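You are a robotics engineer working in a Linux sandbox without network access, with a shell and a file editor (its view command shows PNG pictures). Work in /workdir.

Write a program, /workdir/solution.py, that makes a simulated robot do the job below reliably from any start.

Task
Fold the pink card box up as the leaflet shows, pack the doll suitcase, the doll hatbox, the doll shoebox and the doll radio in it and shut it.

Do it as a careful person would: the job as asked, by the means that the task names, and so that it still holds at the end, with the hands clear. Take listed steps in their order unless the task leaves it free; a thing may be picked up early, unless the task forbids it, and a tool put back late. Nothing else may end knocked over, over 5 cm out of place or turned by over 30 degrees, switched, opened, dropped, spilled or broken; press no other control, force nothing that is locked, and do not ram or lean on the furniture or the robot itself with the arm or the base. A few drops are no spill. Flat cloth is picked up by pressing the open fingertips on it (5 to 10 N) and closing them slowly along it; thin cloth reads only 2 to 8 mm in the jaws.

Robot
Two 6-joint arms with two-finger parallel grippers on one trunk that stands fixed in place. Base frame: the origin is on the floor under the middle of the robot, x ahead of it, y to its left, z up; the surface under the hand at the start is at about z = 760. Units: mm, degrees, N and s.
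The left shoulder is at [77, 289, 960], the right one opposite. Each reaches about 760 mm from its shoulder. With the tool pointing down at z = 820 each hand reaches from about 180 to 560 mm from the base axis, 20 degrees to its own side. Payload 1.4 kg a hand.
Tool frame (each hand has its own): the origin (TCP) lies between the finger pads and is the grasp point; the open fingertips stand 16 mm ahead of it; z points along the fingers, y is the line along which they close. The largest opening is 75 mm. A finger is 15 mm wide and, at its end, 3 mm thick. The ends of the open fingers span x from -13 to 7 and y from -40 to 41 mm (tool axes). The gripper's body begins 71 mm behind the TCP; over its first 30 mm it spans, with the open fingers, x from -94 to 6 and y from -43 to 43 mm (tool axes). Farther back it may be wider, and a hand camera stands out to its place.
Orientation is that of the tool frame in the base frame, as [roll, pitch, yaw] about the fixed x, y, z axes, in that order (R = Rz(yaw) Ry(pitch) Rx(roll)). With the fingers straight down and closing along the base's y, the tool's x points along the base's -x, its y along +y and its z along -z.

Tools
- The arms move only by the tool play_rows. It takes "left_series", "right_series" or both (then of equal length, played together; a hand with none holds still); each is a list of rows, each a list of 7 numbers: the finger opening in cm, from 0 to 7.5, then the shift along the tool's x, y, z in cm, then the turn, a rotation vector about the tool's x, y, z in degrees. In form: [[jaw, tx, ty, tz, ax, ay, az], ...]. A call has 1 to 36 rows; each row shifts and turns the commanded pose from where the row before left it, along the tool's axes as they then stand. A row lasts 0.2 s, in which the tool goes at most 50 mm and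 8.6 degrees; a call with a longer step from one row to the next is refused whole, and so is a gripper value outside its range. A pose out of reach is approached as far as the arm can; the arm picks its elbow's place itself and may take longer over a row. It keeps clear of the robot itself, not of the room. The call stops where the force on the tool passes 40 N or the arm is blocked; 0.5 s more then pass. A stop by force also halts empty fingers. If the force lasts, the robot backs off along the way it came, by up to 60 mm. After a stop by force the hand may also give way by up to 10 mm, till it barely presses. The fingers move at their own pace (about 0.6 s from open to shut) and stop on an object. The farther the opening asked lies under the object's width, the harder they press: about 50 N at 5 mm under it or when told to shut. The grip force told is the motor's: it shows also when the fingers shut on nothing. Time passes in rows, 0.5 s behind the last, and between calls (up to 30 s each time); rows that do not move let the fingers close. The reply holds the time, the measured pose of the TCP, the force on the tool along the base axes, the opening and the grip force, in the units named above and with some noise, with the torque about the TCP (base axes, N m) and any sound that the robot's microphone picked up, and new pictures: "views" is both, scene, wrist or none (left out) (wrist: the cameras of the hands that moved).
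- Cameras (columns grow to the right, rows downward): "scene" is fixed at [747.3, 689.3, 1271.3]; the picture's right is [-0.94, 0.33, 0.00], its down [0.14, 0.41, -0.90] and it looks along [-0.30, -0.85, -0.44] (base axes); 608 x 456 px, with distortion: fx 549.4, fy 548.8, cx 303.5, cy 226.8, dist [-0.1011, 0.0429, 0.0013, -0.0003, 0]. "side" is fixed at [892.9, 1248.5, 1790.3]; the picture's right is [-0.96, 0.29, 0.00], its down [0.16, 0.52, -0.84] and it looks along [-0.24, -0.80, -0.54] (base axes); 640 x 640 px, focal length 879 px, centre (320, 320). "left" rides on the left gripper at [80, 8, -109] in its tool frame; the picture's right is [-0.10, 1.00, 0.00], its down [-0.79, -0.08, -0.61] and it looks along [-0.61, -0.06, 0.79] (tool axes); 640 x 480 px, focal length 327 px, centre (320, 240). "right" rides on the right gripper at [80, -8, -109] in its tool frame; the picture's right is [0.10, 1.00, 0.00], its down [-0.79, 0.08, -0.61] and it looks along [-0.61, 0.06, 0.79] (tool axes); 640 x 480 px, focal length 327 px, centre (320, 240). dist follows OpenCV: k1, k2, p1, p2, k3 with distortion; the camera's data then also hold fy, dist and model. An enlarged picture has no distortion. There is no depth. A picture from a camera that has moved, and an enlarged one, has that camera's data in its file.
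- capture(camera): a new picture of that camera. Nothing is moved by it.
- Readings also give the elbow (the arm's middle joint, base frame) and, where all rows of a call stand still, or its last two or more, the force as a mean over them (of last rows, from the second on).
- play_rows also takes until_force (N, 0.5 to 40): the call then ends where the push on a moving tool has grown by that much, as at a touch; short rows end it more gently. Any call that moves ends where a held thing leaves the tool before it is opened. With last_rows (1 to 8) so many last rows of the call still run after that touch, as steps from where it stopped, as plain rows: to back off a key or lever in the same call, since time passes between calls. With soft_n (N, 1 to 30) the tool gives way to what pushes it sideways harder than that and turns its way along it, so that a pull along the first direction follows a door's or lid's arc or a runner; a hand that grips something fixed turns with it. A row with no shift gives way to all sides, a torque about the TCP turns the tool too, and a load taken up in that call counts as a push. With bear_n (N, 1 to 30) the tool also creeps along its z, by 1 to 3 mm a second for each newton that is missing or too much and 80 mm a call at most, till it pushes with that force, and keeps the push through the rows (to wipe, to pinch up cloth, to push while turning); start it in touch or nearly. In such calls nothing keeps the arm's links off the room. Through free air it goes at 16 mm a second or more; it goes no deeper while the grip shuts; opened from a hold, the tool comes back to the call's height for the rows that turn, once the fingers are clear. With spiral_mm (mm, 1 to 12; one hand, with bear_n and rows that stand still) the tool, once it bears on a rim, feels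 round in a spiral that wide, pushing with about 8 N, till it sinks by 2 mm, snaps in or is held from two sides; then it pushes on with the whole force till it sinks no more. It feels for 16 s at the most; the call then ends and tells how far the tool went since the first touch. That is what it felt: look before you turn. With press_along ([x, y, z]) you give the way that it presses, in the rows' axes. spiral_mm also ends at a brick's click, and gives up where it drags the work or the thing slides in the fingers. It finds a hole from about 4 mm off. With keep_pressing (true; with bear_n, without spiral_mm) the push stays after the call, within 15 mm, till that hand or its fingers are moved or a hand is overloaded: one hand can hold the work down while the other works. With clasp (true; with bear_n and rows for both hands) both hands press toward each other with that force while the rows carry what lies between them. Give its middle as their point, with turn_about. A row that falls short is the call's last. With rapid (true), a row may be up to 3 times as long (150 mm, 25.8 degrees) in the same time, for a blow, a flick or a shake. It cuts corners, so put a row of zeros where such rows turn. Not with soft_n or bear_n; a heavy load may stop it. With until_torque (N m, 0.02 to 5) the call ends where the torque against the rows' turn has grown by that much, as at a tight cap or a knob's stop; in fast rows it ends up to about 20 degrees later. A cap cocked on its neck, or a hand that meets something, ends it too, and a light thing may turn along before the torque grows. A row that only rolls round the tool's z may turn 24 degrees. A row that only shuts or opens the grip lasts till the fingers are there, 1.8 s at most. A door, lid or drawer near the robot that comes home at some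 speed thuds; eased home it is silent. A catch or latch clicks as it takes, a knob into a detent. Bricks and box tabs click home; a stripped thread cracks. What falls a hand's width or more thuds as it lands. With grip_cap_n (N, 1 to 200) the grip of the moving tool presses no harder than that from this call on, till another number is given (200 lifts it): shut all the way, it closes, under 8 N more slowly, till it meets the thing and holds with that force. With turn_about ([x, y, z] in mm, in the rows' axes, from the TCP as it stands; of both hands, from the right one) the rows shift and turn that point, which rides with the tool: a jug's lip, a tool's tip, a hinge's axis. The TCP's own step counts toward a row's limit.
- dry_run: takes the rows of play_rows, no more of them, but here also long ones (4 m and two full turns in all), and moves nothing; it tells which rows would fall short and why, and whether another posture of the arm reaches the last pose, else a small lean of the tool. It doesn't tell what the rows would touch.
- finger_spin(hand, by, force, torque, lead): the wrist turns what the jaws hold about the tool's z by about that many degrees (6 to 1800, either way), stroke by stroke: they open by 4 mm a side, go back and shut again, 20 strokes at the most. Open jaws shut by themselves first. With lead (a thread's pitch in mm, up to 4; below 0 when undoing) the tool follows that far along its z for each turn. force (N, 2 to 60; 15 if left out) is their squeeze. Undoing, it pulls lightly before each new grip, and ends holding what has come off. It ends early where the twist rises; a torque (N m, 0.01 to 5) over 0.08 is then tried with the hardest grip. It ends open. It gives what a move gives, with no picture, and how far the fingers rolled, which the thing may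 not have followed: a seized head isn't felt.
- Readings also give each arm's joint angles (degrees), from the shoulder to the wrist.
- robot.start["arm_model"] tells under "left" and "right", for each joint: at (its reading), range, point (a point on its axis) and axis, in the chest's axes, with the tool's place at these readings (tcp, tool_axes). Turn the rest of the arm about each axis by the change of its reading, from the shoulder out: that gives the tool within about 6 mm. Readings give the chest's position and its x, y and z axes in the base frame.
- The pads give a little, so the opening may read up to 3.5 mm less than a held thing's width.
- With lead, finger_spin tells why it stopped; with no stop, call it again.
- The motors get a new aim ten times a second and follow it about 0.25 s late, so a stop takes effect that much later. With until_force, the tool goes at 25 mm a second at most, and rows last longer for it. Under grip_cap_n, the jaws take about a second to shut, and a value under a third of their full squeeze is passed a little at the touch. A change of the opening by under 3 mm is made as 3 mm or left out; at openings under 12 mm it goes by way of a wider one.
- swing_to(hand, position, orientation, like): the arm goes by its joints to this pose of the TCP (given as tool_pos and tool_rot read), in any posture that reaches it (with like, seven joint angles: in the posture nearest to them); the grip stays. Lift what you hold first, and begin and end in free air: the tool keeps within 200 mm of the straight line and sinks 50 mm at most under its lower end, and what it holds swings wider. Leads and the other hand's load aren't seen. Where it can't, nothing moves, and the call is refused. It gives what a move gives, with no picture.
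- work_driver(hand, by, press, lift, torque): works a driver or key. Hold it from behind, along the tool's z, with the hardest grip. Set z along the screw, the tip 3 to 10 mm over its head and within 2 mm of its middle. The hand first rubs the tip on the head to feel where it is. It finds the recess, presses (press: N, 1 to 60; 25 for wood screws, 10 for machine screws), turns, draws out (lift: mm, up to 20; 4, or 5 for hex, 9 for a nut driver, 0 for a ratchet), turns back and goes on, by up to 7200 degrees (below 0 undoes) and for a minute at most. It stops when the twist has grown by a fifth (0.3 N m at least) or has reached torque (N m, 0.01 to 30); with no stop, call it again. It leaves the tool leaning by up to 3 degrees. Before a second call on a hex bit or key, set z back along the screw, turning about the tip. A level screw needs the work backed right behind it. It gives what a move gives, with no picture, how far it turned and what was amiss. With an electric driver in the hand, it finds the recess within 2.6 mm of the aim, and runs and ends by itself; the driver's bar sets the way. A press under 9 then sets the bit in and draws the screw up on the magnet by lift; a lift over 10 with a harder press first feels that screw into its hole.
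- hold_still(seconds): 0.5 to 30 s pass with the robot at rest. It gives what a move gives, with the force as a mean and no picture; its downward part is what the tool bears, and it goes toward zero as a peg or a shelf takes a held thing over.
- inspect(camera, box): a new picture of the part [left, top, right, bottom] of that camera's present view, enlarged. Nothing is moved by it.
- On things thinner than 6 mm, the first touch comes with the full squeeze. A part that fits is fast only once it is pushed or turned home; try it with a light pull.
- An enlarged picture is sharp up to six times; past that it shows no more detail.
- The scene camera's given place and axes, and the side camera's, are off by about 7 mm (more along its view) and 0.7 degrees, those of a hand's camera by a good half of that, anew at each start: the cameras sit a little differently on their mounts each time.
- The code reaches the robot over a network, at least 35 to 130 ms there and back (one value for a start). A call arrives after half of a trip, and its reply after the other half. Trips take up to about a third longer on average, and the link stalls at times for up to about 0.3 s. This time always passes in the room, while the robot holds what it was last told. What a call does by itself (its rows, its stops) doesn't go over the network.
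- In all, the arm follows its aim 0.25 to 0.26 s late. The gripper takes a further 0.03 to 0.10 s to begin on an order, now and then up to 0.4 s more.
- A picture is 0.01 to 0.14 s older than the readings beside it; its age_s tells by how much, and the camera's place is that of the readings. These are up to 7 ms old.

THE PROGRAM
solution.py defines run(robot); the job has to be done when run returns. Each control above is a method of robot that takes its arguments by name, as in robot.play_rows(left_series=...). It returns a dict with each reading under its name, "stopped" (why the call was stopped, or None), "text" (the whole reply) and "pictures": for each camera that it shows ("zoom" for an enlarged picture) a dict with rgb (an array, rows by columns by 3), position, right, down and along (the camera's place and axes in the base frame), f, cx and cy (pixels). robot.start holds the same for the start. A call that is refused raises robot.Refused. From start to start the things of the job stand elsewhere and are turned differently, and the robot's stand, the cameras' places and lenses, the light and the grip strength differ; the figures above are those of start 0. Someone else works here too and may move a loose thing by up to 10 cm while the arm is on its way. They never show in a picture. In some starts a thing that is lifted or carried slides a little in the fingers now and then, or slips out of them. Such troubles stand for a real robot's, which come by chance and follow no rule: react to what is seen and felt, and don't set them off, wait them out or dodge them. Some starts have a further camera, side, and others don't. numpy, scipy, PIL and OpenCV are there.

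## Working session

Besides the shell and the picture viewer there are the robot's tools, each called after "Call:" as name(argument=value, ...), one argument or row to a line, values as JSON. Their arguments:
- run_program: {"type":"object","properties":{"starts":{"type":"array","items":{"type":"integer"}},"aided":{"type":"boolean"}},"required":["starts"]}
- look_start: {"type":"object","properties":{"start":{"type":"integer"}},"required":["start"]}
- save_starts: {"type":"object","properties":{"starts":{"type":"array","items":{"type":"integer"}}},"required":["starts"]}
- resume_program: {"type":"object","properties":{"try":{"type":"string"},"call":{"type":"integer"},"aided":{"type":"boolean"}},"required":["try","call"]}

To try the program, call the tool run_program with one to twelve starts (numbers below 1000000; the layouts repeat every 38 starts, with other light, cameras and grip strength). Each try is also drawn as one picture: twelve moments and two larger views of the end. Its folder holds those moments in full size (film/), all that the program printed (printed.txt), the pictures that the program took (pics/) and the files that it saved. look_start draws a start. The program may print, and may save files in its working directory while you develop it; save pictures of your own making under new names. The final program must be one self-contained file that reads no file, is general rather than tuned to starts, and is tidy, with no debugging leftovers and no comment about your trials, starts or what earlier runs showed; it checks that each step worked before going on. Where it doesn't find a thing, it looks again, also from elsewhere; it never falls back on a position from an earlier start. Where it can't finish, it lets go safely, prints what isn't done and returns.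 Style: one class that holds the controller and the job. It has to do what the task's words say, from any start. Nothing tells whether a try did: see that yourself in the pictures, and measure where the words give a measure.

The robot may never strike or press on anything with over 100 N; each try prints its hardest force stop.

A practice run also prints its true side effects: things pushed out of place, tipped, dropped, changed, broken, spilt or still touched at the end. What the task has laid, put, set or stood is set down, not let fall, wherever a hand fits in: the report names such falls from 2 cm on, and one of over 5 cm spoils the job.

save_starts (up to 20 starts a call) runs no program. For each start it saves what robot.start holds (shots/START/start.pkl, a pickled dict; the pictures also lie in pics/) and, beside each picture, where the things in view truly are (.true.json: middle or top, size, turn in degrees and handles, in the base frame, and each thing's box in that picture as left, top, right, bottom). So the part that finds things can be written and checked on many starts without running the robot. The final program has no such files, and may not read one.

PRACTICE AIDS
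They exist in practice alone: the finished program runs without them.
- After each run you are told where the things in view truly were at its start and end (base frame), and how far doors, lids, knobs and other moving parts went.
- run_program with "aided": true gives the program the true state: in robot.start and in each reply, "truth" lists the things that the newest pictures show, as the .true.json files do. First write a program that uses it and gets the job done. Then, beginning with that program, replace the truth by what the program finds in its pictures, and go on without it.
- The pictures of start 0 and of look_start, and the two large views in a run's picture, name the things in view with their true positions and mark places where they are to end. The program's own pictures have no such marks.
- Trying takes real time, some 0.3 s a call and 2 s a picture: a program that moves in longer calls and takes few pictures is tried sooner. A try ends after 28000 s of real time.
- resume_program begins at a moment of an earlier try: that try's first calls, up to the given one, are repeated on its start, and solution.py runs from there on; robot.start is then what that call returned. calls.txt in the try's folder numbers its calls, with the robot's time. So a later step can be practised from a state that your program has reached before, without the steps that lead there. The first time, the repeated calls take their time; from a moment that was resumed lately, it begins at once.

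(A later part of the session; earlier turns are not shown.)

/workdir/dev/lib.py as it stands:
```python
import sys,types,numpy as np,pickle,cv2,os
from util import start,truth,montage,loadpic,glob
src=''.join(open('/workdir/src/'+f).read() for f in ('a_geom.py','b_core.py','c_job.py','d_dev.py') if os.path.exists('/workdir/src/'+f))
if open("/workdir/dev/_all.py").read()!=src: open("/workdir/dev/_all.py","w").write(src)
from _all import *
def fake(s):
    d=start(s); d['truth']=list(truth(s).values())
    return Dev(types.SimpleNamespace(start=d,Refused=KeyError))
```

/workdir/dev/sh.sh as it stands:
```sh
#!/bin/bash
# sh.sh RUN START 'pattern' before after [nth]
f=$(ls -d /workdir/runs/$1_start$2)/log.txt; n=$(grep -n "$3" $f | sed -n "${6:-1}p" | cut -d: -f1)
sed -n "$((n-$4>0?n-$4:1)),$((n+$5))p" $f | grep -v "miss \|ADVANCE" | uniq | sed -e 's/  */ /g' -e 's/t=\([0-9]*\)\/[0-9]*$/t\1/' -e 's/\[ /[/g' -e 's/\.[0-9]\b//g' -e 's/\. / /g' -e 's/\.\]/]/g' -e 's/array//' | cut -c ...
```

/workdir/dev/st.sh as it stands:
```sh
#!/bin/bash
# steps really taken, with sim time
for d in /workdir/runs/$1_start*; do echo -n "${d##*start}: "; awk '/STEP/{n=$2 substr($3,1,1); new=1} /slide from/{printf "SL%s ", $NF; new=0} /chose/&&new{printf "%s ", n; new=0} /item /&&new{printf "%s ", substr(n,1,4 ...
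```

```bash
cd /workdir/dev; grep -n "^6[2-8][0-9] \|STEP\|chose\|look" ../runs/079_start28/log.txt | awk -F: '$1>0' | sed -n '/^[0-9]*:62[0-9] /,/^[0-9]*:68[0-9] /p' | sed -e 's/  */ /g' | cut -c1-220 | head -50
```

```text
242:620 r squash tip [-125.3 195.1 2.8] err [-7.3 0.2 0.6] F [-9.2 4.1 0.6] w 31.0 t=902/1651
243:622 r squash tip [-125.5 195.1 3.2] err [-7.5 0. 0.6] F [-10. 2.9 0.1] w 31.4 t=903/1653
244:624 r fold_flat tip [-109.5 198.4 52.9] err [ 0.6 -2.3 -6.5] F [ 0.5 -0.3 -1.3] w 30.4 wingL=12 t=909/1663
245: look 33 n3 q40 off [ 5.3 0.1 -0.4] wingL:12/12 
247: STEP wingR
248: chose right q [ 28.2 60.1 61.3 65. 89.1 -83.6] lean 5 at [108.5 193.8 18.1] hold (array([ 6.9, 217.1, 15.8]), 46) 3s
249:629 l unpin tip [ 44.5 221.4 31.2] err [ 0.1 1.2 -4.4] F [ 1.1 -3.2 -1.8] w 0.0 t=916/1682
250: look 34 n4 q50 off [ 5.4 -0.2 -0.4] 
251:643 l lead tip [ 11.4 211.6 9.3] err [-1.2 3.1 -2.7] F [0.3 3.9 1.1] w 0.0 t=944/1712
253:645 l lead tip [ 12.9 207.1 12.7] err [-0.6 1.2 -1.4] F [-1.2 0.6 -0.4] w 0.0 t=945/1714
255:647 l pin tip [ 8. 213.2 -8.7] err [ -5.2 6.3 -11.5] F [-4.5 -2.1 22.1] w 0.0 t=947/1718
256:649 r fold_flat tip [133.4 196.9 2. ] err [ 2.8 -2. 2.5] F [1.6 1.5 5.7] w 60.1 t=949/1721
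257:651 r fold_flat tip [ 80.8 196.5 18.6] err [-6.6 -2.4 -8. ] F [ 5.9 -0.2 1.3] w 30.4 wingR=138 t=955/1729
258:653 r squash tip [ 66.1 194.3 7.2] err [ -6.7 -2.1 -11.8] F [4.1 0.9 4.8] w 30.0 wingR=172 t=956/1731
259:655 r squash tip [ 67.7 194.5 6.4] err [ 1. 0.2 -0.7] F [ 2.8 1.2 11. ] w 30.0 t=958/1733
260:657 r squash tip [ 66.2 195.3 5.6] err [-0.3 0.9 -1. ] F [ 1.3 -0.2 13.6] w 30.0 t=959/1735
261:659 r fold_flat tip [110.3 195.7 53.9] err [ 0.2 -3.1 -5.9] F [-2.5 -0.3 -1.1] w 30.0 wingR=98 t=963/1741
262: look 35 n3 q50 off [ 5.5 0.1 -0.4] wingR:99/98 
264: STEP flap ajar
265: chose right q [-16.2 27.5 116.1 38.5 90.7 52. ] lean 1 at [-96. 21.8 35. ] hold (array([ 4.2, 271.1, 19.7]), 16) 11s
266:664 l unpin tip [ 12.5 212.6 26.7] err [-0.6 5.9 -9.1] F [ 0.1 1.3 -1.7] w 0.0 lid=-2 box [ 450. -336. 22.] t=971/1769
267: look 36 n4 q-26 off [ -15.2 168. -179.9] back=-1 box [493. 188. 174.]
269:678 l withdraw tip [-111.7 -92.4 35.4] err [-0.3 -0.4 0.4] F [ 1.3 -0.9 0.6] w 0.0 t=996/1804
270:680 l withdraw tip [-120.3 -93.1 114.3] err [-2.1 1.2 -5.2] F [-0.2 0.8 -0.6] w 0.0 t=999/1807
```

```bash
cd /workdir/dev; cat lk.py; sed -n 1,80p off.py
```

```text
from lib import *
import sys
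def folder(run,s): return glob.glob(f'/workdir/runs/{run}*_start{s}')[0]
def load(path):
    d=pickle.load(open(path,'rb'))
    for p in d['pics']:
        p['rgb']=cv2.imdecode(p['rgb'],1); p['image']=np.float32(cv2.GaussianBlur(p['rgb'].astype(np.float32),(0,0),.6)/d['white'][p['name']])
    return d
_c=None
def job(d):
    global _c
    if _c is None: _c=BoxJob(types.SimpleNamespace(start=start(0)))
    c=_c; c.x=d['x'].copy(); c.P=d['P'].copy(); c.random=np.random.default_rng(0); c.items=dict(d.get('items',{})); c.bent=set(d.get('bent',NAMES)); return c
def overlay(c,p,x=None,z=1.3):
    x=c.x if x is None else x
    im=cv2.resize(p['rgb'],None,fx=z,fy=z,interpolation=cv2.INTER_CUBIC); axes,eye=c.camera(p,x); fr=panel_frames(x[CREASES])
    def px(P):
        s=(P-eye)@axes; return np.int32(((project(p,s)+.5)*z-.5)*8),s[...,2]>20
    for k,n in enumerate(NAMES):
        o=PANELS[n][3]; o=np.concatenate([np.linspace(a,b,int(np.linalg.norm(b-a)/4)+2) for a,b in zip(o,np.roll(o,-1,0))])
        P=np.c_[o,0*o[:,0]+1.5]@fr[0][k].T+fr[1][k]; u,ok=px(P); ok&=~card_between(fr,eye,P,np.full(len(P),k),.98)
        for a in u[ok]: cv2.circle(im,a.tolist(),6,(0,255,0),-1,cv2.LINE_AA,3)
    for h in SIDE:
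        pl,t=c.tool(h,p['joints'][h],x)
        for side in (1,-1):
            F=finger_points(side,p['openings'][h])@t.T+pl; u,ok=px(F)
            if ok.all():
                for j in (0,3): cv2.polylines(im,[np.ascontiguousarray(u[:,j])],False,(255,255,0),1,cv2.LINE_AA,3)
    return im
if __name__=='__main__':
    d=load(f'{folder(sys.argv[1],sys.argv[2])}/look{int(sys.argv[3]):03d}.pkl'); c=job(d)
    if len(sys.argv)>4: c.x[CREASES]=d['true']
    print(d['who'],d['names'],'true',d['true'].round(),'sd',np.sqrt(np.diag(c.P))[[0,1,2]].round(2))
    for h in SIDE: print(h,c.x[ARM[h]].round(1))
    montage([cv2.resize(overlay(c,p,z=720/p['rgb'].shape[1]),(720,540)) for p in d['pics']],2,'/workdir/m1.png')
"""offline dry run: ideal robot, no physics"""
from lib import *
import _all,sys,time,inspect,traceback
class Ideal:
    Refused=KeyError
    def __init__(s,st):
        s.start=st; s.q={h:np.array(st[h+'_joint angles'])[[0,1,3,4,5,6]] for h in SIDE}; s.w={h:75. for h in SIDE}; s.n=0; s.t=0; s.held={h:0 for h in SIDE}
    def dry_run(s,**k): return {"text":"every row is in reach"}
    def play_rows(s,left_series=None,right_series=None,**k):
        r={'stopped':None,'text':''}; s.n+=1; s.t+=.6+.2*len(left_series or right_series)
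        for h,rows in (('left',left_series),('right',right_series)):
            for row in rows or []:
                if row[0]*10>s.held[h]: s.held[h]=0
                s.w[h]=max(row[0]*10,s.held[h])
            s.q[h]=s.c.pending.get(h,s.c.goal[h])
            r[h+'_joint angles']=np.insert(s.q[h],2,0); r[h+'_grip_width']=s.w[h]; r[h+'_contact_force']=[0,0,0]
        return r
class Off(BoxJob):
    verbose=True
    def __init__(c,s):
        d=start(s); r=Ideal(d); super().__init__(r); r.c=c; c.s=s; c.log=[]
        t=truth(s)['pink card box']; c.x[BOX]=[*t['centre'][:2],t['yaw']]
        h,c.table,c.items=pickle.load(open(f'/workdir/dev/real/{s}.pkl' if os.path.exists(f'/workdir/dev/real/{s}.pkl') else f'/workdir/dev/maps/{s}.pkl','rb')); c.field=distance_field(h); c.h=h; c.home=np.mean([p[:2] for p in c.items.values()],0)
        c.t0=time.time()
    def say(c,*a):
        c.log.append(' '.join(map(str,a)))
        if c.verbose: print(*a,flush=True)
    def trace(c,*a):
        if a[0]=='STEP': c.step=a[1]
    def look_around(c):
        for h in SIDE: c.goal[h]=PARK; c.aim[h]=forward(h,PARK); c.robot.q[h]=PARK
        c.reply=c.robot.play_rows(left_series=[[7.5,0,0,0,0,0,0]])
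    def look(c,**e):
        c.x[CREASES]=c.angles(**e); c.robot.t+=1
        if e: c.say(f'  {c.step}', 'ok', c.last, f't={c.robot.t:.0f} real {time.time()-c.t0:.0f}')
        if 'inner' in e: c.clicks=2; c.x[CREASES]=c.angles(front=90,top=81,inner=99)
    def update(c,*a): return 1,[]
    def snapshots(c): return []
    def choose(c,moves,busy=None):
        r=super().choose(moves,busy); c.last=r[0]; return r
    def spot(c,*a,**k): return True
    pending={}
    def play(c,hand,goals,*a):
        c.pending={hand:np.reshape(goals,(-1,6))[-1]}; super().play(hand,goals,*a); c.pending={}
    def clamp(c,hand,jaw,force=200):
        f=inspect.stack()[1].frame.f_locals
        if jaw==0 and hasattr(f.get('move'),'width'): c.robot.held[hand]=f['move'].width
        return super().clamp(hand,jaw,force)
    def rake(c,moves):
        m=moves[0]; p=c.items[m.item].copy(); super().rake(moves); c.items[m.item]=p+np.r_[m.way,0]; c.say('  rake ok',m.item,c.last)
    def carry(c,moves):
        super().carry(moves); c.say('  carried',moves[0].item,c.last, f't={c.robot.t:.0f} real {time.time()-c.t0:.0f}')
    def slide(c,poses):
        c.say('  slide from',c.x[BOX],'to',poses[-1],'in',len(poses),f'real {time.time()-c.t0:.0f}'); super().slide(poses)
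    def advance(c,groups):
        try: super().advance(groups)
        except Trouble as e: c.say('  TROUBLE',[s.name for s in groups[0]],e); c.nt=getattr(c,'nt',0)+1
        if getattr(c,'nt',0)>2: raise GivenUp('too many troubles')
def setang(c,**k): c.x[CREASES]=c.angles(**k)
def why(c):
    """print why variants fail"""
    def options(hand, move, count):
        r=BoxJob.options(c,hand,move,count)
        q,room=c.joints(hand,move.places,move.axes); ok=np.nonzero(room.min(1)>5)[0][:60]
        print('  opt',hand,len(r[0]),'reach',(room.min(1)>5).sum(),'/',len(room), 'best',r[2][:1])
        if len(r[0])<12 and len(ok):
            for k,(jaw,shape) in enumerate(zip(move.jaws,move.shapes)):
                g=c.gaps(hand,q[ok,k],jaw,shape,skip=('arm',*move.skip))
                bad={n:(round(float(v.max()),1),round(float((v>(-3 if n in move.touch else 1.5)).mean()),2)) for n,v in g.items() if (v>(-3 if n in move.touch else 1.5)).mean()<.5}
                if bad: print('     key',k,bad)
        elif len(ok)==0: print('     room per key',room.max(0).round(0))
        return r
    c.options=options
def draw(c,extra=()):
    im=cv2.applyColorMap(np.uint8(np.clip(c.h/330,0,1)*255),cv2.COLORMAP_TURBO)[...,::-1].copy(); im[c.table>0]=90; im[:36,73:247]//=2
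    im=cv2.resize(im,None,fx=3,fy=3,interpolation=cv2.INTER_NEAREST)
    px=lambda p:np.int32(((p[...,:2]-CORNER[:2])/CELL*3+1)[...,::-1])
    for pose,col in [(c.x[BOX],(255,150,170)),*[(e,(0,255,0)) for e in extra]]:
        fr=c.shape()
        for k,n in enumerate(NAMES):
```

```bash
cd /workdir/dev; grep -h " pin tip" ../runs/079_start*/log.txt | sed -e 's/\[ */[/g' | awk '{gsub(/[\[\]]/,""); print $7}' | sort -n | awk '{a[NR]=$1} END{for(i=0;i<=20;i++) printf "%s ", a[int(1+i*(NR-1)/20)]; print NR}'; grep -h " pin tip" ../runs/079_start28/log.txt | sed -e 's/  */ /g' | cut -c1-120; W=200 ./sh.sh 079 28 "^620 " 16 0; python lk.py 079 28 35 t
```

```text
-12.1 -7.5 -6.3 -5.7 -5.2 -4.6 -4.3 -3.7 -3.2 -2.8 -2.5 -2.2 -1.7 -1.3 -0.6 -0.2 0.4 1.1 1.5 2.9 47.8 184
182 r pin tip [ 60.3 -10.7 2.9] err [3. 2.4 0.5] F [ 5.1 0.3 28.1] w 0.0 t=268/483
208 r pin tip [ 59.2 -11.8 3.1] err [2.9 1.2 0.6] F [ 4.7 0.8 25.1] w 0.0 t=292/531
245 r pin tip [114.1 8.3 1.8] err [ 4.2 -1.1 -0.6] F [ 3.3 0.8 25.8] w 0.0 box [ 365. -167. -147.] t=334/603
275 l pin tip [-31. -0.8 -5.2] err [10.1 -9.4 -6.4] F [-2.8 3.1 23.1] w 0.0 t=380/673
312 l pin tip [ 26. -55.6 -4.8] err [ 3.9 -12.8 -6.7] F [ 0.5 -1.1 20.8] w 0.0 t=432/750
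359 r pin tip [ 48. -10.4 3.6] err [ 3.4 -0.2 1.6] F [ 0.1 1.1 21.7] w 0.0 t=510/921
384 l pin tip [ -43.1 -104.9 -2.8] err [ 2.9 -10.4 -5.3] F [ 0.4 0.7 19.1] w 0.0 front=-0 t=549/994
419 l pin tip [-11.2 -98.3 -7.2] err [ 7.9 -13.9 -10.3] F [ 0.9 -1.2 22.6] w 0.0 t=605/1110
451 r pin tip [23.1 45. 2.2] err [1.7 0.3 0.5] F [ 0.7 0. 21.5] w 0.0 back=0 t=655/1192
472 r pin tip [23.4 45.8 2.3] err [-1.2 5.2 -3.3] F [ 0.3 -1.2 20.5] w 0.0 front=90 top=97 inner=45 earR=92 earL=91 box 
520 r pin tip [-101. 195.2 0.1] err [ 5.6 2.5 -3.3] F [ 0.3 -0.9 21.3] w 0.0 t=736/1335
554 r pin tip [108.7 188. 3.1] err [-0.1 3.6 -0.5] F [ 0.6 -2.3 22.9] w 0.0 wingR=-0 t=788/1410
606 l pin tip [ 37.1 227.6 -6.2] err [-7.9 7.4 -8.8] F [ 5.3 -1.5 23.6] w 0.0 t=888/1630
647 l pin tip [ 8. 213.2 -8.7] err [ -5.2 6.3 -11.5] F [-4.5 -2.1 22.1] w 0.0 t=947/1718
587 r slide tip [-82 190 16] err [-1 1 -3] F [0 -0 0 ] w 2 back=2 box [453 -339 22] t863
590 r let_go tip [97 13 60] err [1 0 -4] F [2 -0 -1] w 36 back=-0 t866
 look 31 n4 q46 off [5 0 -0] 
 STEP wingL
 chose right q [38 11 145 16 91 -73] lean 7 at [-109 207 19] hold (([52 , 223, 18 ]), 33) 8s
 look 32 n4 q43 off [5 -0 -0] 
604 l lead tip [43 222 10] err [-0 1 -1] F [0 1 0] w 0 t885
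606 l pin tip [37 227 -6] err [-7 7 -8] F [5 -1 23] w 0 t888
608 r fold_flat tip [-131 194 1] err [-1 -5 2 ] F [-2 1 20] w 60 t890
610 r fold_flat tip [-133 195 10] err [-45 -4 -15] F [-10 0 2] w 31 wingL=22 t895
612 r squash tip [-126 195 5] err [-9 -0 -3] F [-5 1 0] w 31 wingL=14 t898
614 r squash tip [-126 195 2] err [-9 -0 -1] F [-8 3 5] w 31 wingL=10 t899
616 r squash tip [-126 195 2] err [-8 -0 0] F [-9 3 6 ] w 31 t900
618 r squash tip [-126 194 2] err [-8 -0 0] F [-10 3 1] w 31 t901
620 r squash tip [-125 195 2] err [-7 0 0] F [-9 4 0] w 31 t902
['fold_flat', 'advance'] ['wingR'] true [ 0. 90. 82. 97. -0.  0.  0. 92. 90. 93. 98. 91. 90. 95. 12.] sd [2.1 2.  0.1]
left [-1.6  0.7 -0.6  3.9 -1.4 -2.8  0.9 -1.7  0.2 -0.7  0.5 -0.4  9.4 -3.5 -3.6  0.5 -0.6]
right [ 1.1  0.4  0.  -1.3  0.  -0.2 -2.2  1.2 -4.1  0.1 -0.1  0.1  3.6 -5.8  1.6 -0.1 -0.6]
```

View /workdir/m1.png

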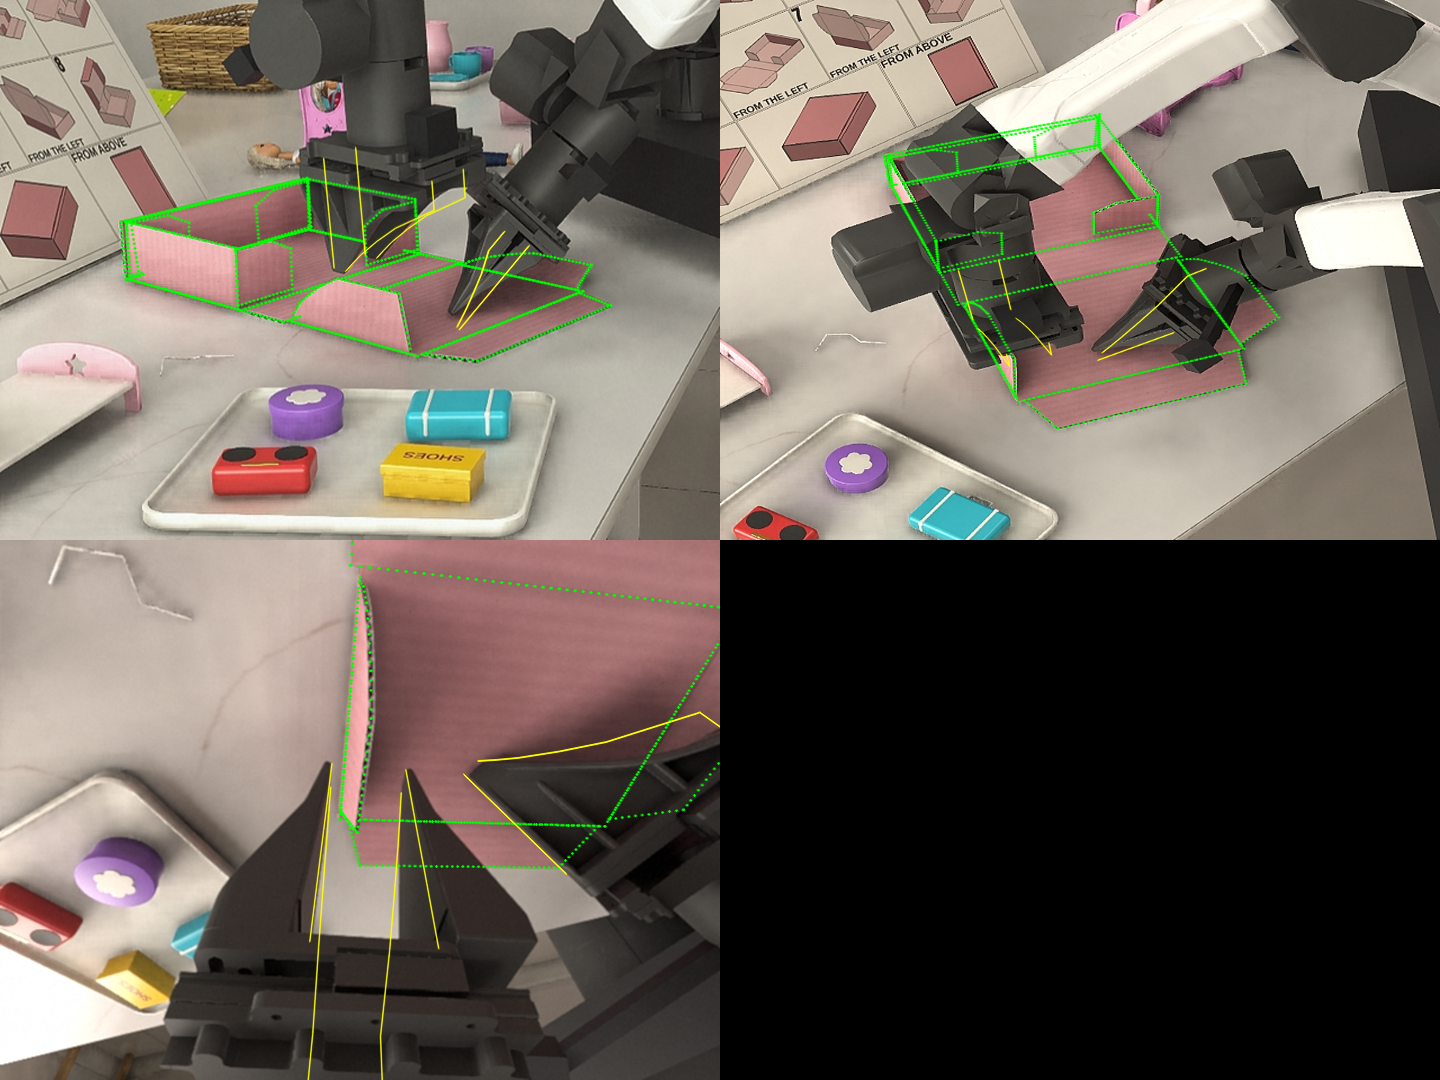

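```bash
cd /workdir/dev; W=150 ./sh.sh 079 4 "STEP lid" 0 75 | head -64
```

```text
 STEP lid
 slide from [325 -71 927] to [389 -68 1237] in 5
 chose left q [46 35 98 42 87 71] lean 1 at [-3 -69 43 ] hold None 2s
 look 53 n4 q46 off [1 -1 -0 ] 
972 l take tip [-2 -68 29] err [1 0 1] F [-0 -1 1] w 35 t1676
975 l slide tip [-113 -16 29] err [-0 -1 1] F [2 -6 -0] w 8 inner=101 box [396 -72 157] t1684
978 l let_go tip [-4 -69 78] err [-1 0 5] F [4 -1 -0] w 35 inner=100 t1688
 look 54 n4 q43 off [2 -0 0] 
 STEP lid
 chose right q [-17 -15 152 15 67 12] lean 33 at [-0 244 93] hold (([-1 , -76, 62]), 50) 5s
 look 55 n4 q38 off [1 -0 0] 
992 l lead tip [-7 -66 61] err [-0 0 1] F [-1 -0 0] w 0 t1723
994 l pin tip [-3 -66 45] err [2 0 -3] F [0 -0 14] w 0 front=90 inner=99 t1726
996 r shut_lid tip [1 240 76] err [1 3 -1] F [0 0 1] w 0 top=81 t1727
1000 r shut_lid tip [2 16 96] err [1 4 -3] F [0 1 2] w 0 top=83 inner=96 back=91 lid=49 t1741
1002 r shut_lid tip [4 4 89] err [3 4 -4] F [0 -0 1] w 74 lid=60 t1744
 look 56 n3 q39 off [1 0 0] 
1007 r lead tip [4 4 89 ] err [4 3 -4] F [-1 0 1] w 74 t1754
1009 r lead tip [3 5 89] err [5 8 -8 ] F [2 2 0] w 74 t1755
1011 r lead tip [3 3 88] err [8 10 -12] F [1 1 1] w 74 t1757
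1013 r stand tip [6 52 59] err [13 17 -16] F [0 3 4] w 74 lid=65 t1759
 stand 67 [6 73 50] [6 3 80]
1015 l shut_lid tip [-4 -115 77] err [1 1 1] F [3 1 0] w 0 front=89 flap=48 t1763
 look 57 n3 q46 off [1 0 0] 
 chose left q [27 23 115 -5 65 11] lean 48 at [-4 -101 100] hold None 0s
 look 58 n3 q35 off [1 0 0] lid=66
1025 l lead tip [-7 -91 86] err [1 2 0] F [-1 -0 1] w 0 t1814
1027 l lead tip [-8 -94 86] err [1 1 1] F [0 0 -0] w 0 t1815
1029 l tuck_flap tip [-8 -72 91] err [-0 9 6] F [1 -0 0] w 0 lid=67 flap=50 t1818
1031 l tuck_flap tip [-8 -59 85] err [-0 16 10] F [0 -2 1] w 0 back=85 lid=75 flap=56 t1820
1033 r stand tip [15 59 49] err [23 24 -27] F [-1 0 2] w 74 back=87 lid=78 flap=55 rearL=91 t1822
 stand 69 [16 80 40] [14 10 68]
1035 l tuck_flap tip [-8 -46 81] err [0 22 15] F [-0 -1 1] w 0 lid=80 rearL=90 box [393 -76 156] t1823
1037 l tuck_flap tip [-7 -32 76] err [1 26 15] F [1 -0 1] w 0 lid=82 rearR=91 box [389 -82 155] t1825
1039 l tuck_flap tip [-5 -19 74] err [3 28 16] F [2 -1 1] w 0 t1827
1041 l lead tip [-5 -20 75] err [3 27 17] F [1 -1 0] w 0 t1829
1043 l lead tip [-8 -26 67] err [3 29 17] F [-0 -0 2] w 0 back=90 t1831
1045 l lead tip [-11 -32 64] err [0 31 21 ] F [-0 0 1] w 0 t1833
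1047 l tuck_flap tip [-15 -39 66] err [-4 32 26] F [0 0 1 ] w 0 flap=54 t1835
1049 r stand tip [22 63 48] err [29 31 -18] F [0 9 16] w 73 back=91 lid=87 flap=20 rearR=94 box [393 -75 155] t1837
 stand 88 [22 85 48 ] [22 9 50]
1051 l lead tip [-23 -41 82] err [-8 2 11] F [-0 0 -1] w 0 flap=18 rearR=98 rearL=98 t1839
1053 l lead tip [-15 -42 73] err [-6 3 9] F [0 0 -0] w 0 flap=16 rearR=99 rearL=99 t1841
1055 l tuck_flap tip [-15 -93 105] err [0 -0 -0] F [-0 0 -1] w 0 flap=13 t1845
1057 r stand tip [20 63 49] err [28 32 -17 ] F [1 1 8] w 74 flap=12 t1846
 stand 88 [20 86 49] [21 10 51]
 look 59 n3 q44 off [1 -0 0] flap:16/12 rearR:93/99 rearL:94/99 
1062 r stand tip [16 63 49] err [24 28 -27] F [0 -0 -0] w 74 back=86 lid=79 flap=28 rearR=92 rearL=91 t1852
 stand 70 [17 84 41] [16 13 67]
 look 60 n3 q35 off [1 -0 0] lid:73/79 flap:37/28 
 chose left q [28 19 121 -0 79 90] lean 37 at [6 -104 105] hold None 0s
 look 61 n3 q30 off [1 -0 0] lid:73/79 flap:37/28 
1072 l lead tip [-0 -95 95] err [0 -0 0] F [-0 -0 1] w 0 t1871
1074 l tuck_flap tip [-0 -73 98] err [1 10 5] F [2 -0 1 ] w 0 t1873
1076 l tuck_flap tip [5 -54 87] err [6 25 6] F [-0 -0 0] w 0 rearL=90 t1875
1078 r stand tip [19 63 46 ] err [27 28 -30] F [0 -0 1] w 74 lid=81 rearR=90 t1877
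 stand 70 [20 84 38 ] [19 13 64]
1080 l tuck_flap tip [2 -43 83] err [4 28 13] F [-0 0 1] w 0 t1879
1082 l tuck_flap tip [-0 -32 78] err [1 28 16] F [1 -0 1 ] w 0 lid=82 t1881
1084 l tuck_flap tip [-0 -18 75] err [0 29 16] F [0 -0 1] w 0 t1883
1086 l lead tip [-1 -19 76] err [0 28 17] F [-0 1 0] w 0 t1884
```

```bash
cd /workdir/dev; for s in 0 3 17 35 25; do echo "== $s"; W=130 ./sh.sh 079 $s "shut_lid tip" 0 90 3 | grep -v "tuck_flap tip\|chose\|vantage" | head -24; done
```

```text
== 0
1169 r shut_lid tip [8 3 85] err [1 2 -8] F [1 0 2] w 74 lid=62 t1689
 look 63 n3 q34 off [1 -1 0] 
1174 r lead tip [9 1 85] err [2 1 -8] F [-0 1 0] w 74 t1692
1176 r lead tip [8 4 89 ] err [3 4 -11] F [-0 0 -0] w 74 lid=60 t1693
1178 r lead tip [8 2 91] err [5 6 -13] F [0 1 0] w 74 t1694
1180 r stand tip [13 48 60] err [7 9 -17] F [1 2 4] w 74 lid=65 t1695
 stand 66 [14 69 51 ] [9 0 82]
1182 l shut_lid tip [-2 -118 80] err [0 -1 4] F [2 0 0] w 0 front=90 flap=48 t1699
 look 64 n3 q37 off [1 -1 0] flap:56/48 
 look 65 n3 q26 off [1 -1 0] flap:56/48 
1192 l lead tip [2 -92 82] err [3 -1 0] F [-0 -0 1] w 0 t1710
1194 l lead tip [0 -91 86] err [3 -0 4] F [6 -0 0 ] w 0 t1711
1196 l lead tip [-1 -92 83] err [2 -1 5 ] F [0 -0 0] w 0 t1712
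1202 r stand tip [14 48 59] err [8 9 -17] F [0 3 9] w 74 flap=75 t1716
 stand 66 [15 69 50] [10 0 81]
1210 l lead tip [1 -40 61 ] err [1 7 6] F [2 -3 -0] w 0 t1720
1212 l lead tip [0 -41 62] err [2 12 9] F [1 -2 -1] w 0 t1722
1214 l lead tip [1 -43 60] err [3 15 9] F [1 -1 1 ] w 0 flap=123 t1723
1218 r stand tip [14 45 52] err [8 9 -15] F [1 4 16] w 74 lid=83 flap=97 t1726
 stand 84 [15 68 49] [11 -7 58]
1220 l lead tip [-6 -64 75] err [-1 1 9] F [-3 1 -0] w 0 flap=96 t1727
1222 l lead tip [-5 -64 66] err [-1 2 8] F [-1 0 0] w 0 t1728
1226 r stand tip [12 46 52] err [7 10 -15] F [-0 -1 9] w 74 t1732
 stand 84 [14 69 50] [9 -6 58]
== 3
1011 r shut_lid tip [-4 7 82] err [-4 -0 -7 ] F [-2 -0 1] w 74 lid=63 t1436
 look 58 n3 q37 off [2 2 -0] wingR:110/96 rearL:83/89 
1016 r lead tip [-3 6 82] err [-3 -2 -6] F [-2 0 1] w 74 t1438
1018 r lead tip [1 9 84] err [-1 -1 -10 ] F [-2 -0 1] w 74 lid=61 t1440
1020 r lead tip [2 8 89 ] err [0 -1 -9] F [1 1 -0] w 74 lid=58 t1441
1022 r stand tip [26 48 59] err [1 0 -14] F [0 0 3] w 74 lid=64 t1442
 stand 65 [37 67 50] [2 6 79]
1024 l shut_lid tip [27 -116 70] err [3 0 -5] F [-1 0 -1] w 0 front=90 t1445
 look 59 n3 q40 off [2 2 -0] wingR:110/96 rearL:83/89 
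 look 60 n3 q37 off [2 2 -0] wingR:110/96 rearL:83/91 rearL=91
1034 l lead tip [3 -92 83] err [1 1 0] F [3 -0 0] w 0 t1455
1040 r stand tip [27 49 58] err [1 0 -14] F [1 3 8] w 74 t1459
 stand 65 [37 67 50] [2 6 78]
1048 l lead tip [4 -42 63 ] err [2 6 4 ] F [-0 -3 0] w 0 t1464
1050 l lead tip [3 -41 59] err [3 12 3] F [-0 -2 0] w 0 back=87 lid=69 t1465
1052 l lead tip [2 -41 59] err [3 18 4] F [-3 0 -0] w 0 t1466
1056 r stand tip [27 46 50] err [1 1 -14] F [1 4 13] w 74 back=90 lid=83 flap=108 t1469
 stand 83 [38 66 47] [2 -0 55]
1058 l lead tip [-0 -61 68 ] err [-1 1 2 ] F [-0 0 -1 ] w 0 lid=85 flap=94 t1471
1060 l lead tip [-0 -60 67] err [-2 3 3] F [-1 0 0] w 0 t1472
1064 r stand tip [26 47 51] err [1 2 -13] F [-0 0 8] w 74 back=89 t1475
 stand 84 [37 67 49] [1 1 56 ]
 look 61 n3 q37 off [2 2 -0] flap:77/93 wingR:110/96 rearL:84/91 
1069 r stand tip [26 52 58] err [0 3 -14] F [-2 0 5] w 74 back=87 lid=86 flap=91 rearR=90 rearL=89 t1479
== 17
1031 l shut_lid tip [2 12 82] err [3 2 -6] F [3 -0 1] w 73 lid=61 t1860
 look 61 n3 q46 off [0 0 0] 
1036 l lead tip [1 12 81] err [3 2 -6] F [-0 0 0] w 73 t1865
1038 l lead tip [-0 11 85] err [3 4 -9] F [0 -0 -0] w 73 lid=59 t1867
1040 l lead tip [-3 10 87] err [1 4 -10] F [0 1 0] w 73 t1868
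1042 l stand tip [-30 51 58] err [0 7 -14] F [-0 4 6] w 73 lid=64 t1870
 stand 65 [-42 69 50] [-3 10 77]
1044 r shut_lid tip [-8 -116 75] err [0 -0 -0] F [-0 1 0] w 0 flap=47 t1874
 look 62 n3 q47 off [0 0 0] flap:54/47 
 look 63 n3 q43 off [0 0 0] flap:54/47 
1054 r lead tip [-0 -92 81] err [-1 1 -1] F [-0 -0 1] w 0 t1894
1060 l stand tip [-31 51 57] err [-0 8 -15] F [0 3 10] w 73 t1900
 stand 65 [-42 69 49] [-3 10 76]
1068 r lead tip [-0 -44 58] err [-1 4 -2] F [-0 -3 -2] w 0 flap=121 t1906
1070 r lead tip [-0 -44 59] err [-2 7 -1] F [-0 -0 -2] w 0 t1908
1072 r lead tip [-0 -45 59] err [-3 10 -0] F [-1 -0 -2] w 0 t1909
1076 l stand tip [-28 49 49] err [2 9 -15] F [-0 6 17] w 73 lid=83 flap=100 t1913
 stand 84 [-40 69 47] [-1 4 54]
1078 r lead tip [6 -61 70] err [5 2 4] F [0 0 -0] w 0 back=87 lid=87 flap=91 rearL=90 t1915
1080 r lead tip [0 -64 65 ] err [3 2 2] F [2 1 -0] w 0 t1916
1084 l stand tip [-27 51 51] err [3 11 -13] F [1 -0 9 ] w 73 t1921
 stand 84 [-39 71 49] [-0 6 56]
 look 64 n3 q47 off [0 -0 0] flap:78/91 rearL:94/90 
1089 l stand tip [-27 54 58 ] err [3 10 -15] F [2 -1 5] w 73 t1928
== 35
989 r shut_lid tip [19 2 88 ] err [-0 -2 -3] F [1 -1 1] w 73 lid=62 t1410
 look 52 n3 q47 off [-0 -0 -0] 
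994 r lead tip [19 1 89] err [-0 -4 -2 ] F [1 -0 1] w 73 t1413
996 r lead tip [19 4 91] err [-1 -4 -1] F [-0 -1 0] w 73 lid=59 t1414
998 r stand tip [3 46 62] err [2 -4 -3] F [3 3 12] w 73 lid=62 t1415
 stand 62 [-4 65 52] [22 2 85]
1000 l shut_lid tip [-22 -118 76] err [0 -1 0] F [-0 1 -1] w 0 t1418
 look 53 n3 q45 off [-0 -0 -0] 
 look 54 n3 q43 off [-0 -0 -0] 
1012 l lead tip [2 -93 85] err [2 -1 2] F [-0 -1 0] w 0 t1436
1014 l lead tip [-1 -90 85 ] err [1 1 4] F [0 -0 0] w 0 t1438
1016 l lead tip [0 -94 81] err [2 -1 2] F [-1 2 -1] w 0 t1438
1022 r stand tip [5 45 61] err [3 -5 -4] F [1 4 14] w 73 t1442
 stand 62 [-3 64 51] [24 1 84]
1030 l lead tip [-0 -36 68] err [0 11 11] F [0 -2 -1] w 0 t1447
1032 l lead tip [-2 -35 67] err [-1 20 18 ] F [-0 0 0 ] w 0 flap=133 t1448
1034 l lead tip [-1 -38 66] err [-2 25 23] F [-0 0 1] w 0 flap=129 t1450
1038 r stand tip [8 40 50] err [7 -7 -6] F [-1 4 16] w 73 lid=80 flap=121 rearR=94 t1453
 stand 80 [0 60 46] [28 -8 59]
1040 l lead tip [0 -59 74 ] err [0 1 8 ] F [-0 1 -1] w 0 lid=81 flap=97 t1454
1042 l lead tip [0 -52 74] err [-0 10 15] F [-0 0 1] w 0 t1456
1044 l lead tip [1 -59 67] err [0 10 15] F [0 1 1] w 0 lid=82 box [365 -132 -151] t1457
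1048 r stand tip [5 41 52 ] err [3 -5 -4] F [1 -0 10] w 73 rearR=93 t1461
 stand 81 [-3 62 48] [25 -7 59]
== 25
1020 r shut_lid tip [1 0 87] err [0 -4 -3] F [-2 -0 3] w 73 back=90 rearR=92 t1787
 look 60 n3 q46 off [-1 -1 0] rearR:87/92 
1025 r lead tip [1 0 87] err [1 -4 -3] F [-2 0 1 ] w 73 t1793
1027 r lead tip [1 3 90] err [2 -5 -3] F [0 -0 0] w 73 lid=61 t1794
1029 r stand tip [24 46 62] err [6 -5 -5] F [0 1 7] w 73 lid=63 t1796
 stand 64 [33 64 53] [4 1 84]
1031 l shut_lid tip [-11 -116 76] err [-1 0 0] F [0 1 -1] w 0 t1800
 look 61 n3 q49 off [-1 -1 0] rearR:87/92 
 look 62 n3 q46 off [-1 -2 0] rearR:87/92 
1043 l lead tip [1 -93 85] err [-1 1 -0] F [0 -1 0] w 0 t1826
1049 r stand tip [24 46 62] err [6 -5 -5] F [2 2 9] w 73 t1832
 stand 64 [33 64 53] [4 1 84]
1057 l lead tip [-1 -51 58] err [-4 -2 -1] F [-0 -5 -0] w 0 t1839
1059 l lead tip [-1 -50 59] err [-8 -3 -1] F [-1 -7 -0] w 0 flap=105 t1841
1061 l lead tip [-1 -48 60] err [-11 -2 0] F [-0 -8 1] w 0 flap=108 t1843
1065 r stand tip [25 45 53] err [7 -2 -5] F [2 5 18] w 73 flap=110 t1847
 stand 82 [34 66 50] [4 -2 60]
1067 l lead tip [0 -50 72] err [-3 8 6] F [0 0 -1] w 0 lid=86 flap=91 t1849
1069 l lead tip [4 -54 67] err [-3 11 7] F [0 1 -0] w 0 back=88 t1851
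1071 l lead tip [4 -57 67] err [-2 11 7] F [0 2 -0] w 0 t1853
1075 r stand tip [24 46 53] err [6 -1 -4] F [0 0 11 ] w 73 t1858
 stand 83 [33 67 51] [4 -2 59]
 look 63 n3 q45 off [-0 -1 0] flap:102/91 rearL:95/90 
1080 r stand tip [25 41 49 ] err [7 -5 -3 ] F [4 4 15] w 73 back=90 lid=92 flap=88 sideR=90 rearR=91 t1864
```

```bash
cd /workdir/dev; W=210 ./sh.sh 079 9 "TROUBLE" 24 3; W=210 ./sh.sh 079 4 "TROUBLE" 3 1
```

```text
1144 r stand tip [7 50 60] err [7 11 -15] F [-0 0 3] w 74 lid=65 t1639
 stand 66 [8 71 51] [2 1 81]
1146 l shut_lid tip [-5 -116 77] err [0 0 1] F [2 1 0] w 0 front=89 flap=48 t1643
 look 71 n3 q41 off [-1 2 0] inner:98/93 
 chose left q [20 37 87 51 73 90] lean 18 at [1 -102 97] hold None 0s
 look 72 n3 q37 off [-1 2 0] inner:98/93 lid=66
1156 l lead tip [-1 -91 86] err [0 1 1] F [0 -0 -0] w 0 t1654
1158 l tuck_flap tip [-0 -82 81] err [0 -2 -2] F [-3 -2 -0] w 0 flap=54 t1655
1160 l tuck_flap tip [-0 -73 70] err [1 2 -3] F [0 -3 -0] w 0 flap=74 t1656
1162 r stand tip [6 50 59 ] err [7 11 -16] F [-0 2 9] w 74 flap=75 t1658
 stand 66 [8 71 49] [2 2 80]
1164 l tuck_flap tip [-0 -62 64] err [0 5 -1] F [1 -3 0] w 0 flap=93 t1659
1166 l tuck_flap tip [-0 -51 60] err [1 5 0] F [-0 -3 0] w 0 flap=108 t1660
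1168 l tuck_flap tip [-0 -38 61] err [1 8 3] F [0 -2 0] w 0 flap=127 t1661
1170 l lead tip [-0 -37 61] err [1 9 3] F [1 -3 -0] w 0 t1662
1172 l lead tip [-0 -40 60] err [2 13 4] F [4 -1 -0] w 0 flap=126 t1663
1174 l lead tip [-0 -43 60] err [2 15 5] F [1 -0 -0] w 0 flap=120 t1664
1176 l tuck_flap tip [-1 -45 63] err [2 17 9] F [2 -0 -1] w 0 t1665
1178 r stand tip [7 48 54] err [0 0 0] F [0 6 13] w 74 lid=77 flap=119 t1667
TROUBLE the right arm would fall short: row 5, 6 (row 5: the arm would meet the other arm; short by 8 mm and 2 degrees; no clear posture reaches the last pose from here; it does with the tool turned by [-4, 14,
1180 l withdraw tip [-2 -65 56] err [-1 -7 -2] F [0 -2 0] w 0 flap=99 t1668
1182 l withdraw tip [2 -73 137] err [0 -1 -2] F [0 0 -0] w 0 flap=98 t1671
1184 r withdraw tip [-2 36 61] err [-1 1 1] F [-1 -1 2] w 74 back=90 flap=97 t1672
1139 l tuck_flap tip [3 -39 61] err [-2 33 17] F [-2 1 -0] w 0 t1946
1141 r stand tip [22 64 45] err [-0 -0 0] F [0 7 13] w 74 flap=18 box [399 -66 155] t1948
TROUBLE the right arm would fall short: row 6 (row 6: the arm would meet the other arm; short by 5 mm and 2 degrees; no clear posture reaches the last pose from here; it does with the tool turned by [-5, 14, -2
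1143 l withdraw tip [3 -44 60] err [1 0 -0] F [1 -0 0] w 0 t1950
```

```bash
cd /workdir/dev; ./st.sh 079; grep -h "!!" ../runs/079_start*/log.txt | sed -e 's/^ *!! [0-9]* //' -e 's/[0-9.]\+/N/g' | cut -c1-110 | sort | uniq -c | sort -rn | head
```

```text
0: sideLa !left_arm_would sideL sideRa sideR [410] rearL rearR earL earR rearL fronta SL4 frontw [802] wingLa wingRa SL20 wingL wingR flapa flap [1200] wingL SL19 SL4 backw suitcase hatbox !fingers_missed_the hatbox shoebox radio [1612] SL2 lid 
12: sideLa sideL sideRa sideR rearL [405] rearR earL earR fronta frontw wingRa SL15 wingR [801] wingLa flapa flap SL7 wingL 
17: sideLa sideL SL3 sideRa SL1 [405] sideR rearL rearR !right_arm_was earL SL1 earR fronta frontw wingRa [808] SL15 wingR flapa flap SL1 wingLa wingL [1234] SL17 !box_has_no backw suitcase hatbox [1604] shoebox radio SL18 lid [2001] 
22: sideLa sideRa sideR sideLa sideL [400] rearL rearR earL earR rearL rearR earR rearL fronta SL8 [801] frontw wingLa wingL SL11 wingRa wingR flapa [1207] wingL SL5 flap SL16 backw [1609] suitcase hatbox shoebox hatbox radio*3 [2000] 
25: sideLa sideL sideRa sideR [402] rearL rearR earL earR rearL*3 fronta frontw [805] SL16 wingRa wingR flapa wingLa wingL SL14 [1234] flap backw*2 suitcase hatbox shoebox [1602] radio lid 
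28: sideLa sideL sideRa sideR [402] rearL rearR earL earR fronta frontw wingLa wingRa [802] SL17 wingL wingR flapa !box_isn't_as 
3: sideLa sideL sideRa sideR rearR earL [413] earR rearR SL8 rearL fronta SL7 frontw wingRa [801] SL15 wingLa wingL flapa !box_isn't_as wingR flapa SL1 flap SL14 [1200] backw suitcase hatbox shoebox radio lid [1601] 
35: sideLa sideL sideRa sideR rearL [406] rearR earL earR fronta SL2 frontw wingLa wingRa [804] SL19 wingL wingR flapa flap SL18 backw suitcase [1203] hatbox shoebox radio lid 
4: sideLa sideL sideRa sideR [406] rearL rearR earL earR fronta frontw wingLa wingRa [800] wingL SL17 wingR flapa flap wingL SL19 [1238] SL4 backw suitcase hatbox shoebox radio [1602] SL5 lid !right_arm_would flap !box_isn't_as [2000] 
9: sideLa*4 sideL [412] SL4 sideRa sideR rearL rearR earL earR rearL earL fronta [800] frontw wingLa wingRa wingR SL19 wingL flapa [1202] flap SL20 backw suitcase hatbox shoebox radio SL4*2 lid [1615] !right_arm_would 
     10 ['heard: click, click']
      1 ['stopped in row N (left hand): the held thing left the tool; the commanded pose is now the measured one']
      1 ['stopped in row N (left hand): the force on the tool passed its limit at N N (the readings are from after the
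      1 ['stopped in row N (left hand): the arm was blocked (arm near the other arm); the commanded pose is now the me
```

```bash
cd /workdir/dev; cp ../src/c_job.py c_job_old15.py; cp ../src/b_core.py b_core_old15.py; cp ../src/a_geom.py a_geom_old15.py; sed -n 80,100p off.py; cat lib.py; grep -n "slide from" ../runs/079_start25/log.txt; W=200 ./sh.sh 079 17 "TROUBLE" 12 4; ls ../runs/079_start25 | grep -v "^look\|^at\|^spot\|^sv"
```

```text
        for k,n in enumerate(NAMES):
            o=PANELS[n][3]@fr[0][k][:,:2].T+fr[1][k]; cv2.polylines(im,[px(in_room(np.array([pose]),o)[0])],True,col,1)
    for n,p in c.items.items(): cv2.polylines(im,[px(item_points(n,p))],True,(255,255,0),1)
    for h in SIDE: cv2.circle(im,px(arm_foot(h)).tolist(),5,(255,0,0),-1)
    im=im[570:0:-1,780:90:-1].copy(); cv2.putText(im,str(c.s),(2,22),0,.8,(255,255,255)); return im
def real(run,s,call):
    '''an ideal robot in the state that a real run had'''
    f=glob.glob(f'/workdir/runs/{run}*_start{s}')[0]; c=Off(s%38)
    c.__dict__.update(pickle.load(open(f'{f}/at{call:03d}.pkl','rb'))); c.__dict__.update(pickle.load(open(f'{f}/room.pkl','rb'))); c.h=np.float32(c.heights); c.field=distance_field(c.h)
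    c.robot.q=dict(c.goal); c.robot.w=dict(c.jaw); c.look_around=lambda:None
    c.reply=c.robot.play_rows(left_series=[[c.jaw['left']/10,0,0,0,0,0,0]]); return c
def whyway(c):
    def bring(ends,margin=10):
        try: return BoxJob.bring(c,ends,margin)
        except Trouble:
            for h,(q,j) in ends.items():
                for tag,qq,jj in (('start',c.reading(h),c.jaw[h]),('end',q,j)):
                    g=c.gaps(h,qq,max(j,c.jaw[h])); print('   way',h,tag,qq.round(),{k:round(float(v)) for k,v in g.items() if v<15})
            raise
    c.bring=bring
if __name__=='__main__':
import sys,types,numpy as np,pickle,cv2,os
from util import start,truth,montage,loadpic,glob
src=''.join(open('/workdir/src/'+f).read() for f in ('a_geom.py','b_core.py','c_job.py','d_dev.py') if os.path.exists('/workdir/src/'+f))
if open("/workdir/dev/_all.py").read()!=src: open("/workdir/dev/_all.py","w").write(src)
from _all import *
def fake(s):
    d=start(s); d['truth']=list(truth(s).values())
    return Dev(types.SimpleNamespace(start=d,Refused=KeyError))
228:   slide from [ 401.3 -120.7  234.4] to [ 561.8 -178.8  434.4] in 16
324:   slide from [ 566.8 -178.9  435.1] to [343.1  -6.4 575.1] in 14
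 look 18 n5 q55 off [1 0 0] rearL:93/93 
 STEP rearR
 chose right q [-20 13 141 27 70 5] lean 19 at [156 82 32] hold (([-10, -37, 19 ]), 14) 1s
369 l unpin tip [-48 -44 31] err [-3 -1 -3 ] F [-0 -0 -1] w 0 t532
 look 19 n4 q54 off [0 0 0] 
379 l lead tip [-6 -40 12] err [-0 0 0] F [-0 0 1 ] w 0 t544
381 l pin tip [-7 -46 -1] err [-2 -5 -3] F [1 2 19] w 0 t546
383 r fold_ear tip [153 78 15] err [0 -0 -2] F [0 -0 0] w 0 t548
 !! 385 ['stopped in row 36 (left hand): the force on the tool passed its limit at 40 N (the readings are from after the stop); the commande']
385 r fold_ear tip [94 34 32] err [-0 0 0] F [-0 -1 0] w 7 sideR=91 rearR=172 t556
TROUBLE the right arm was stopped: stopped in row 36 (left hand): the force on the tool passed its limit at 40 N (the readings are from after the stop); the commanded pose is now the measured one
387 r withdraw tip [94 35 32] err [0 0 0 ] F [0 0 0] w 7 t557
390 r withdraw tip [94 38 117] err [0 0 0] F [-0 0 -1] w 25 sideR=89 rearR=92 t561
392 l withdraw tip [-6 -36 4] err [0 -0 0] F [0 -1 0] w 0 t562
394 l withdraw tip [-9 -45 81] err [-0 -3 -7] F [-0 0 -1] w 0 t565
calls.txt
film
film.png
log.txt
pics
printed.txt
room.pkl
solution.py
survey.pkl
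```

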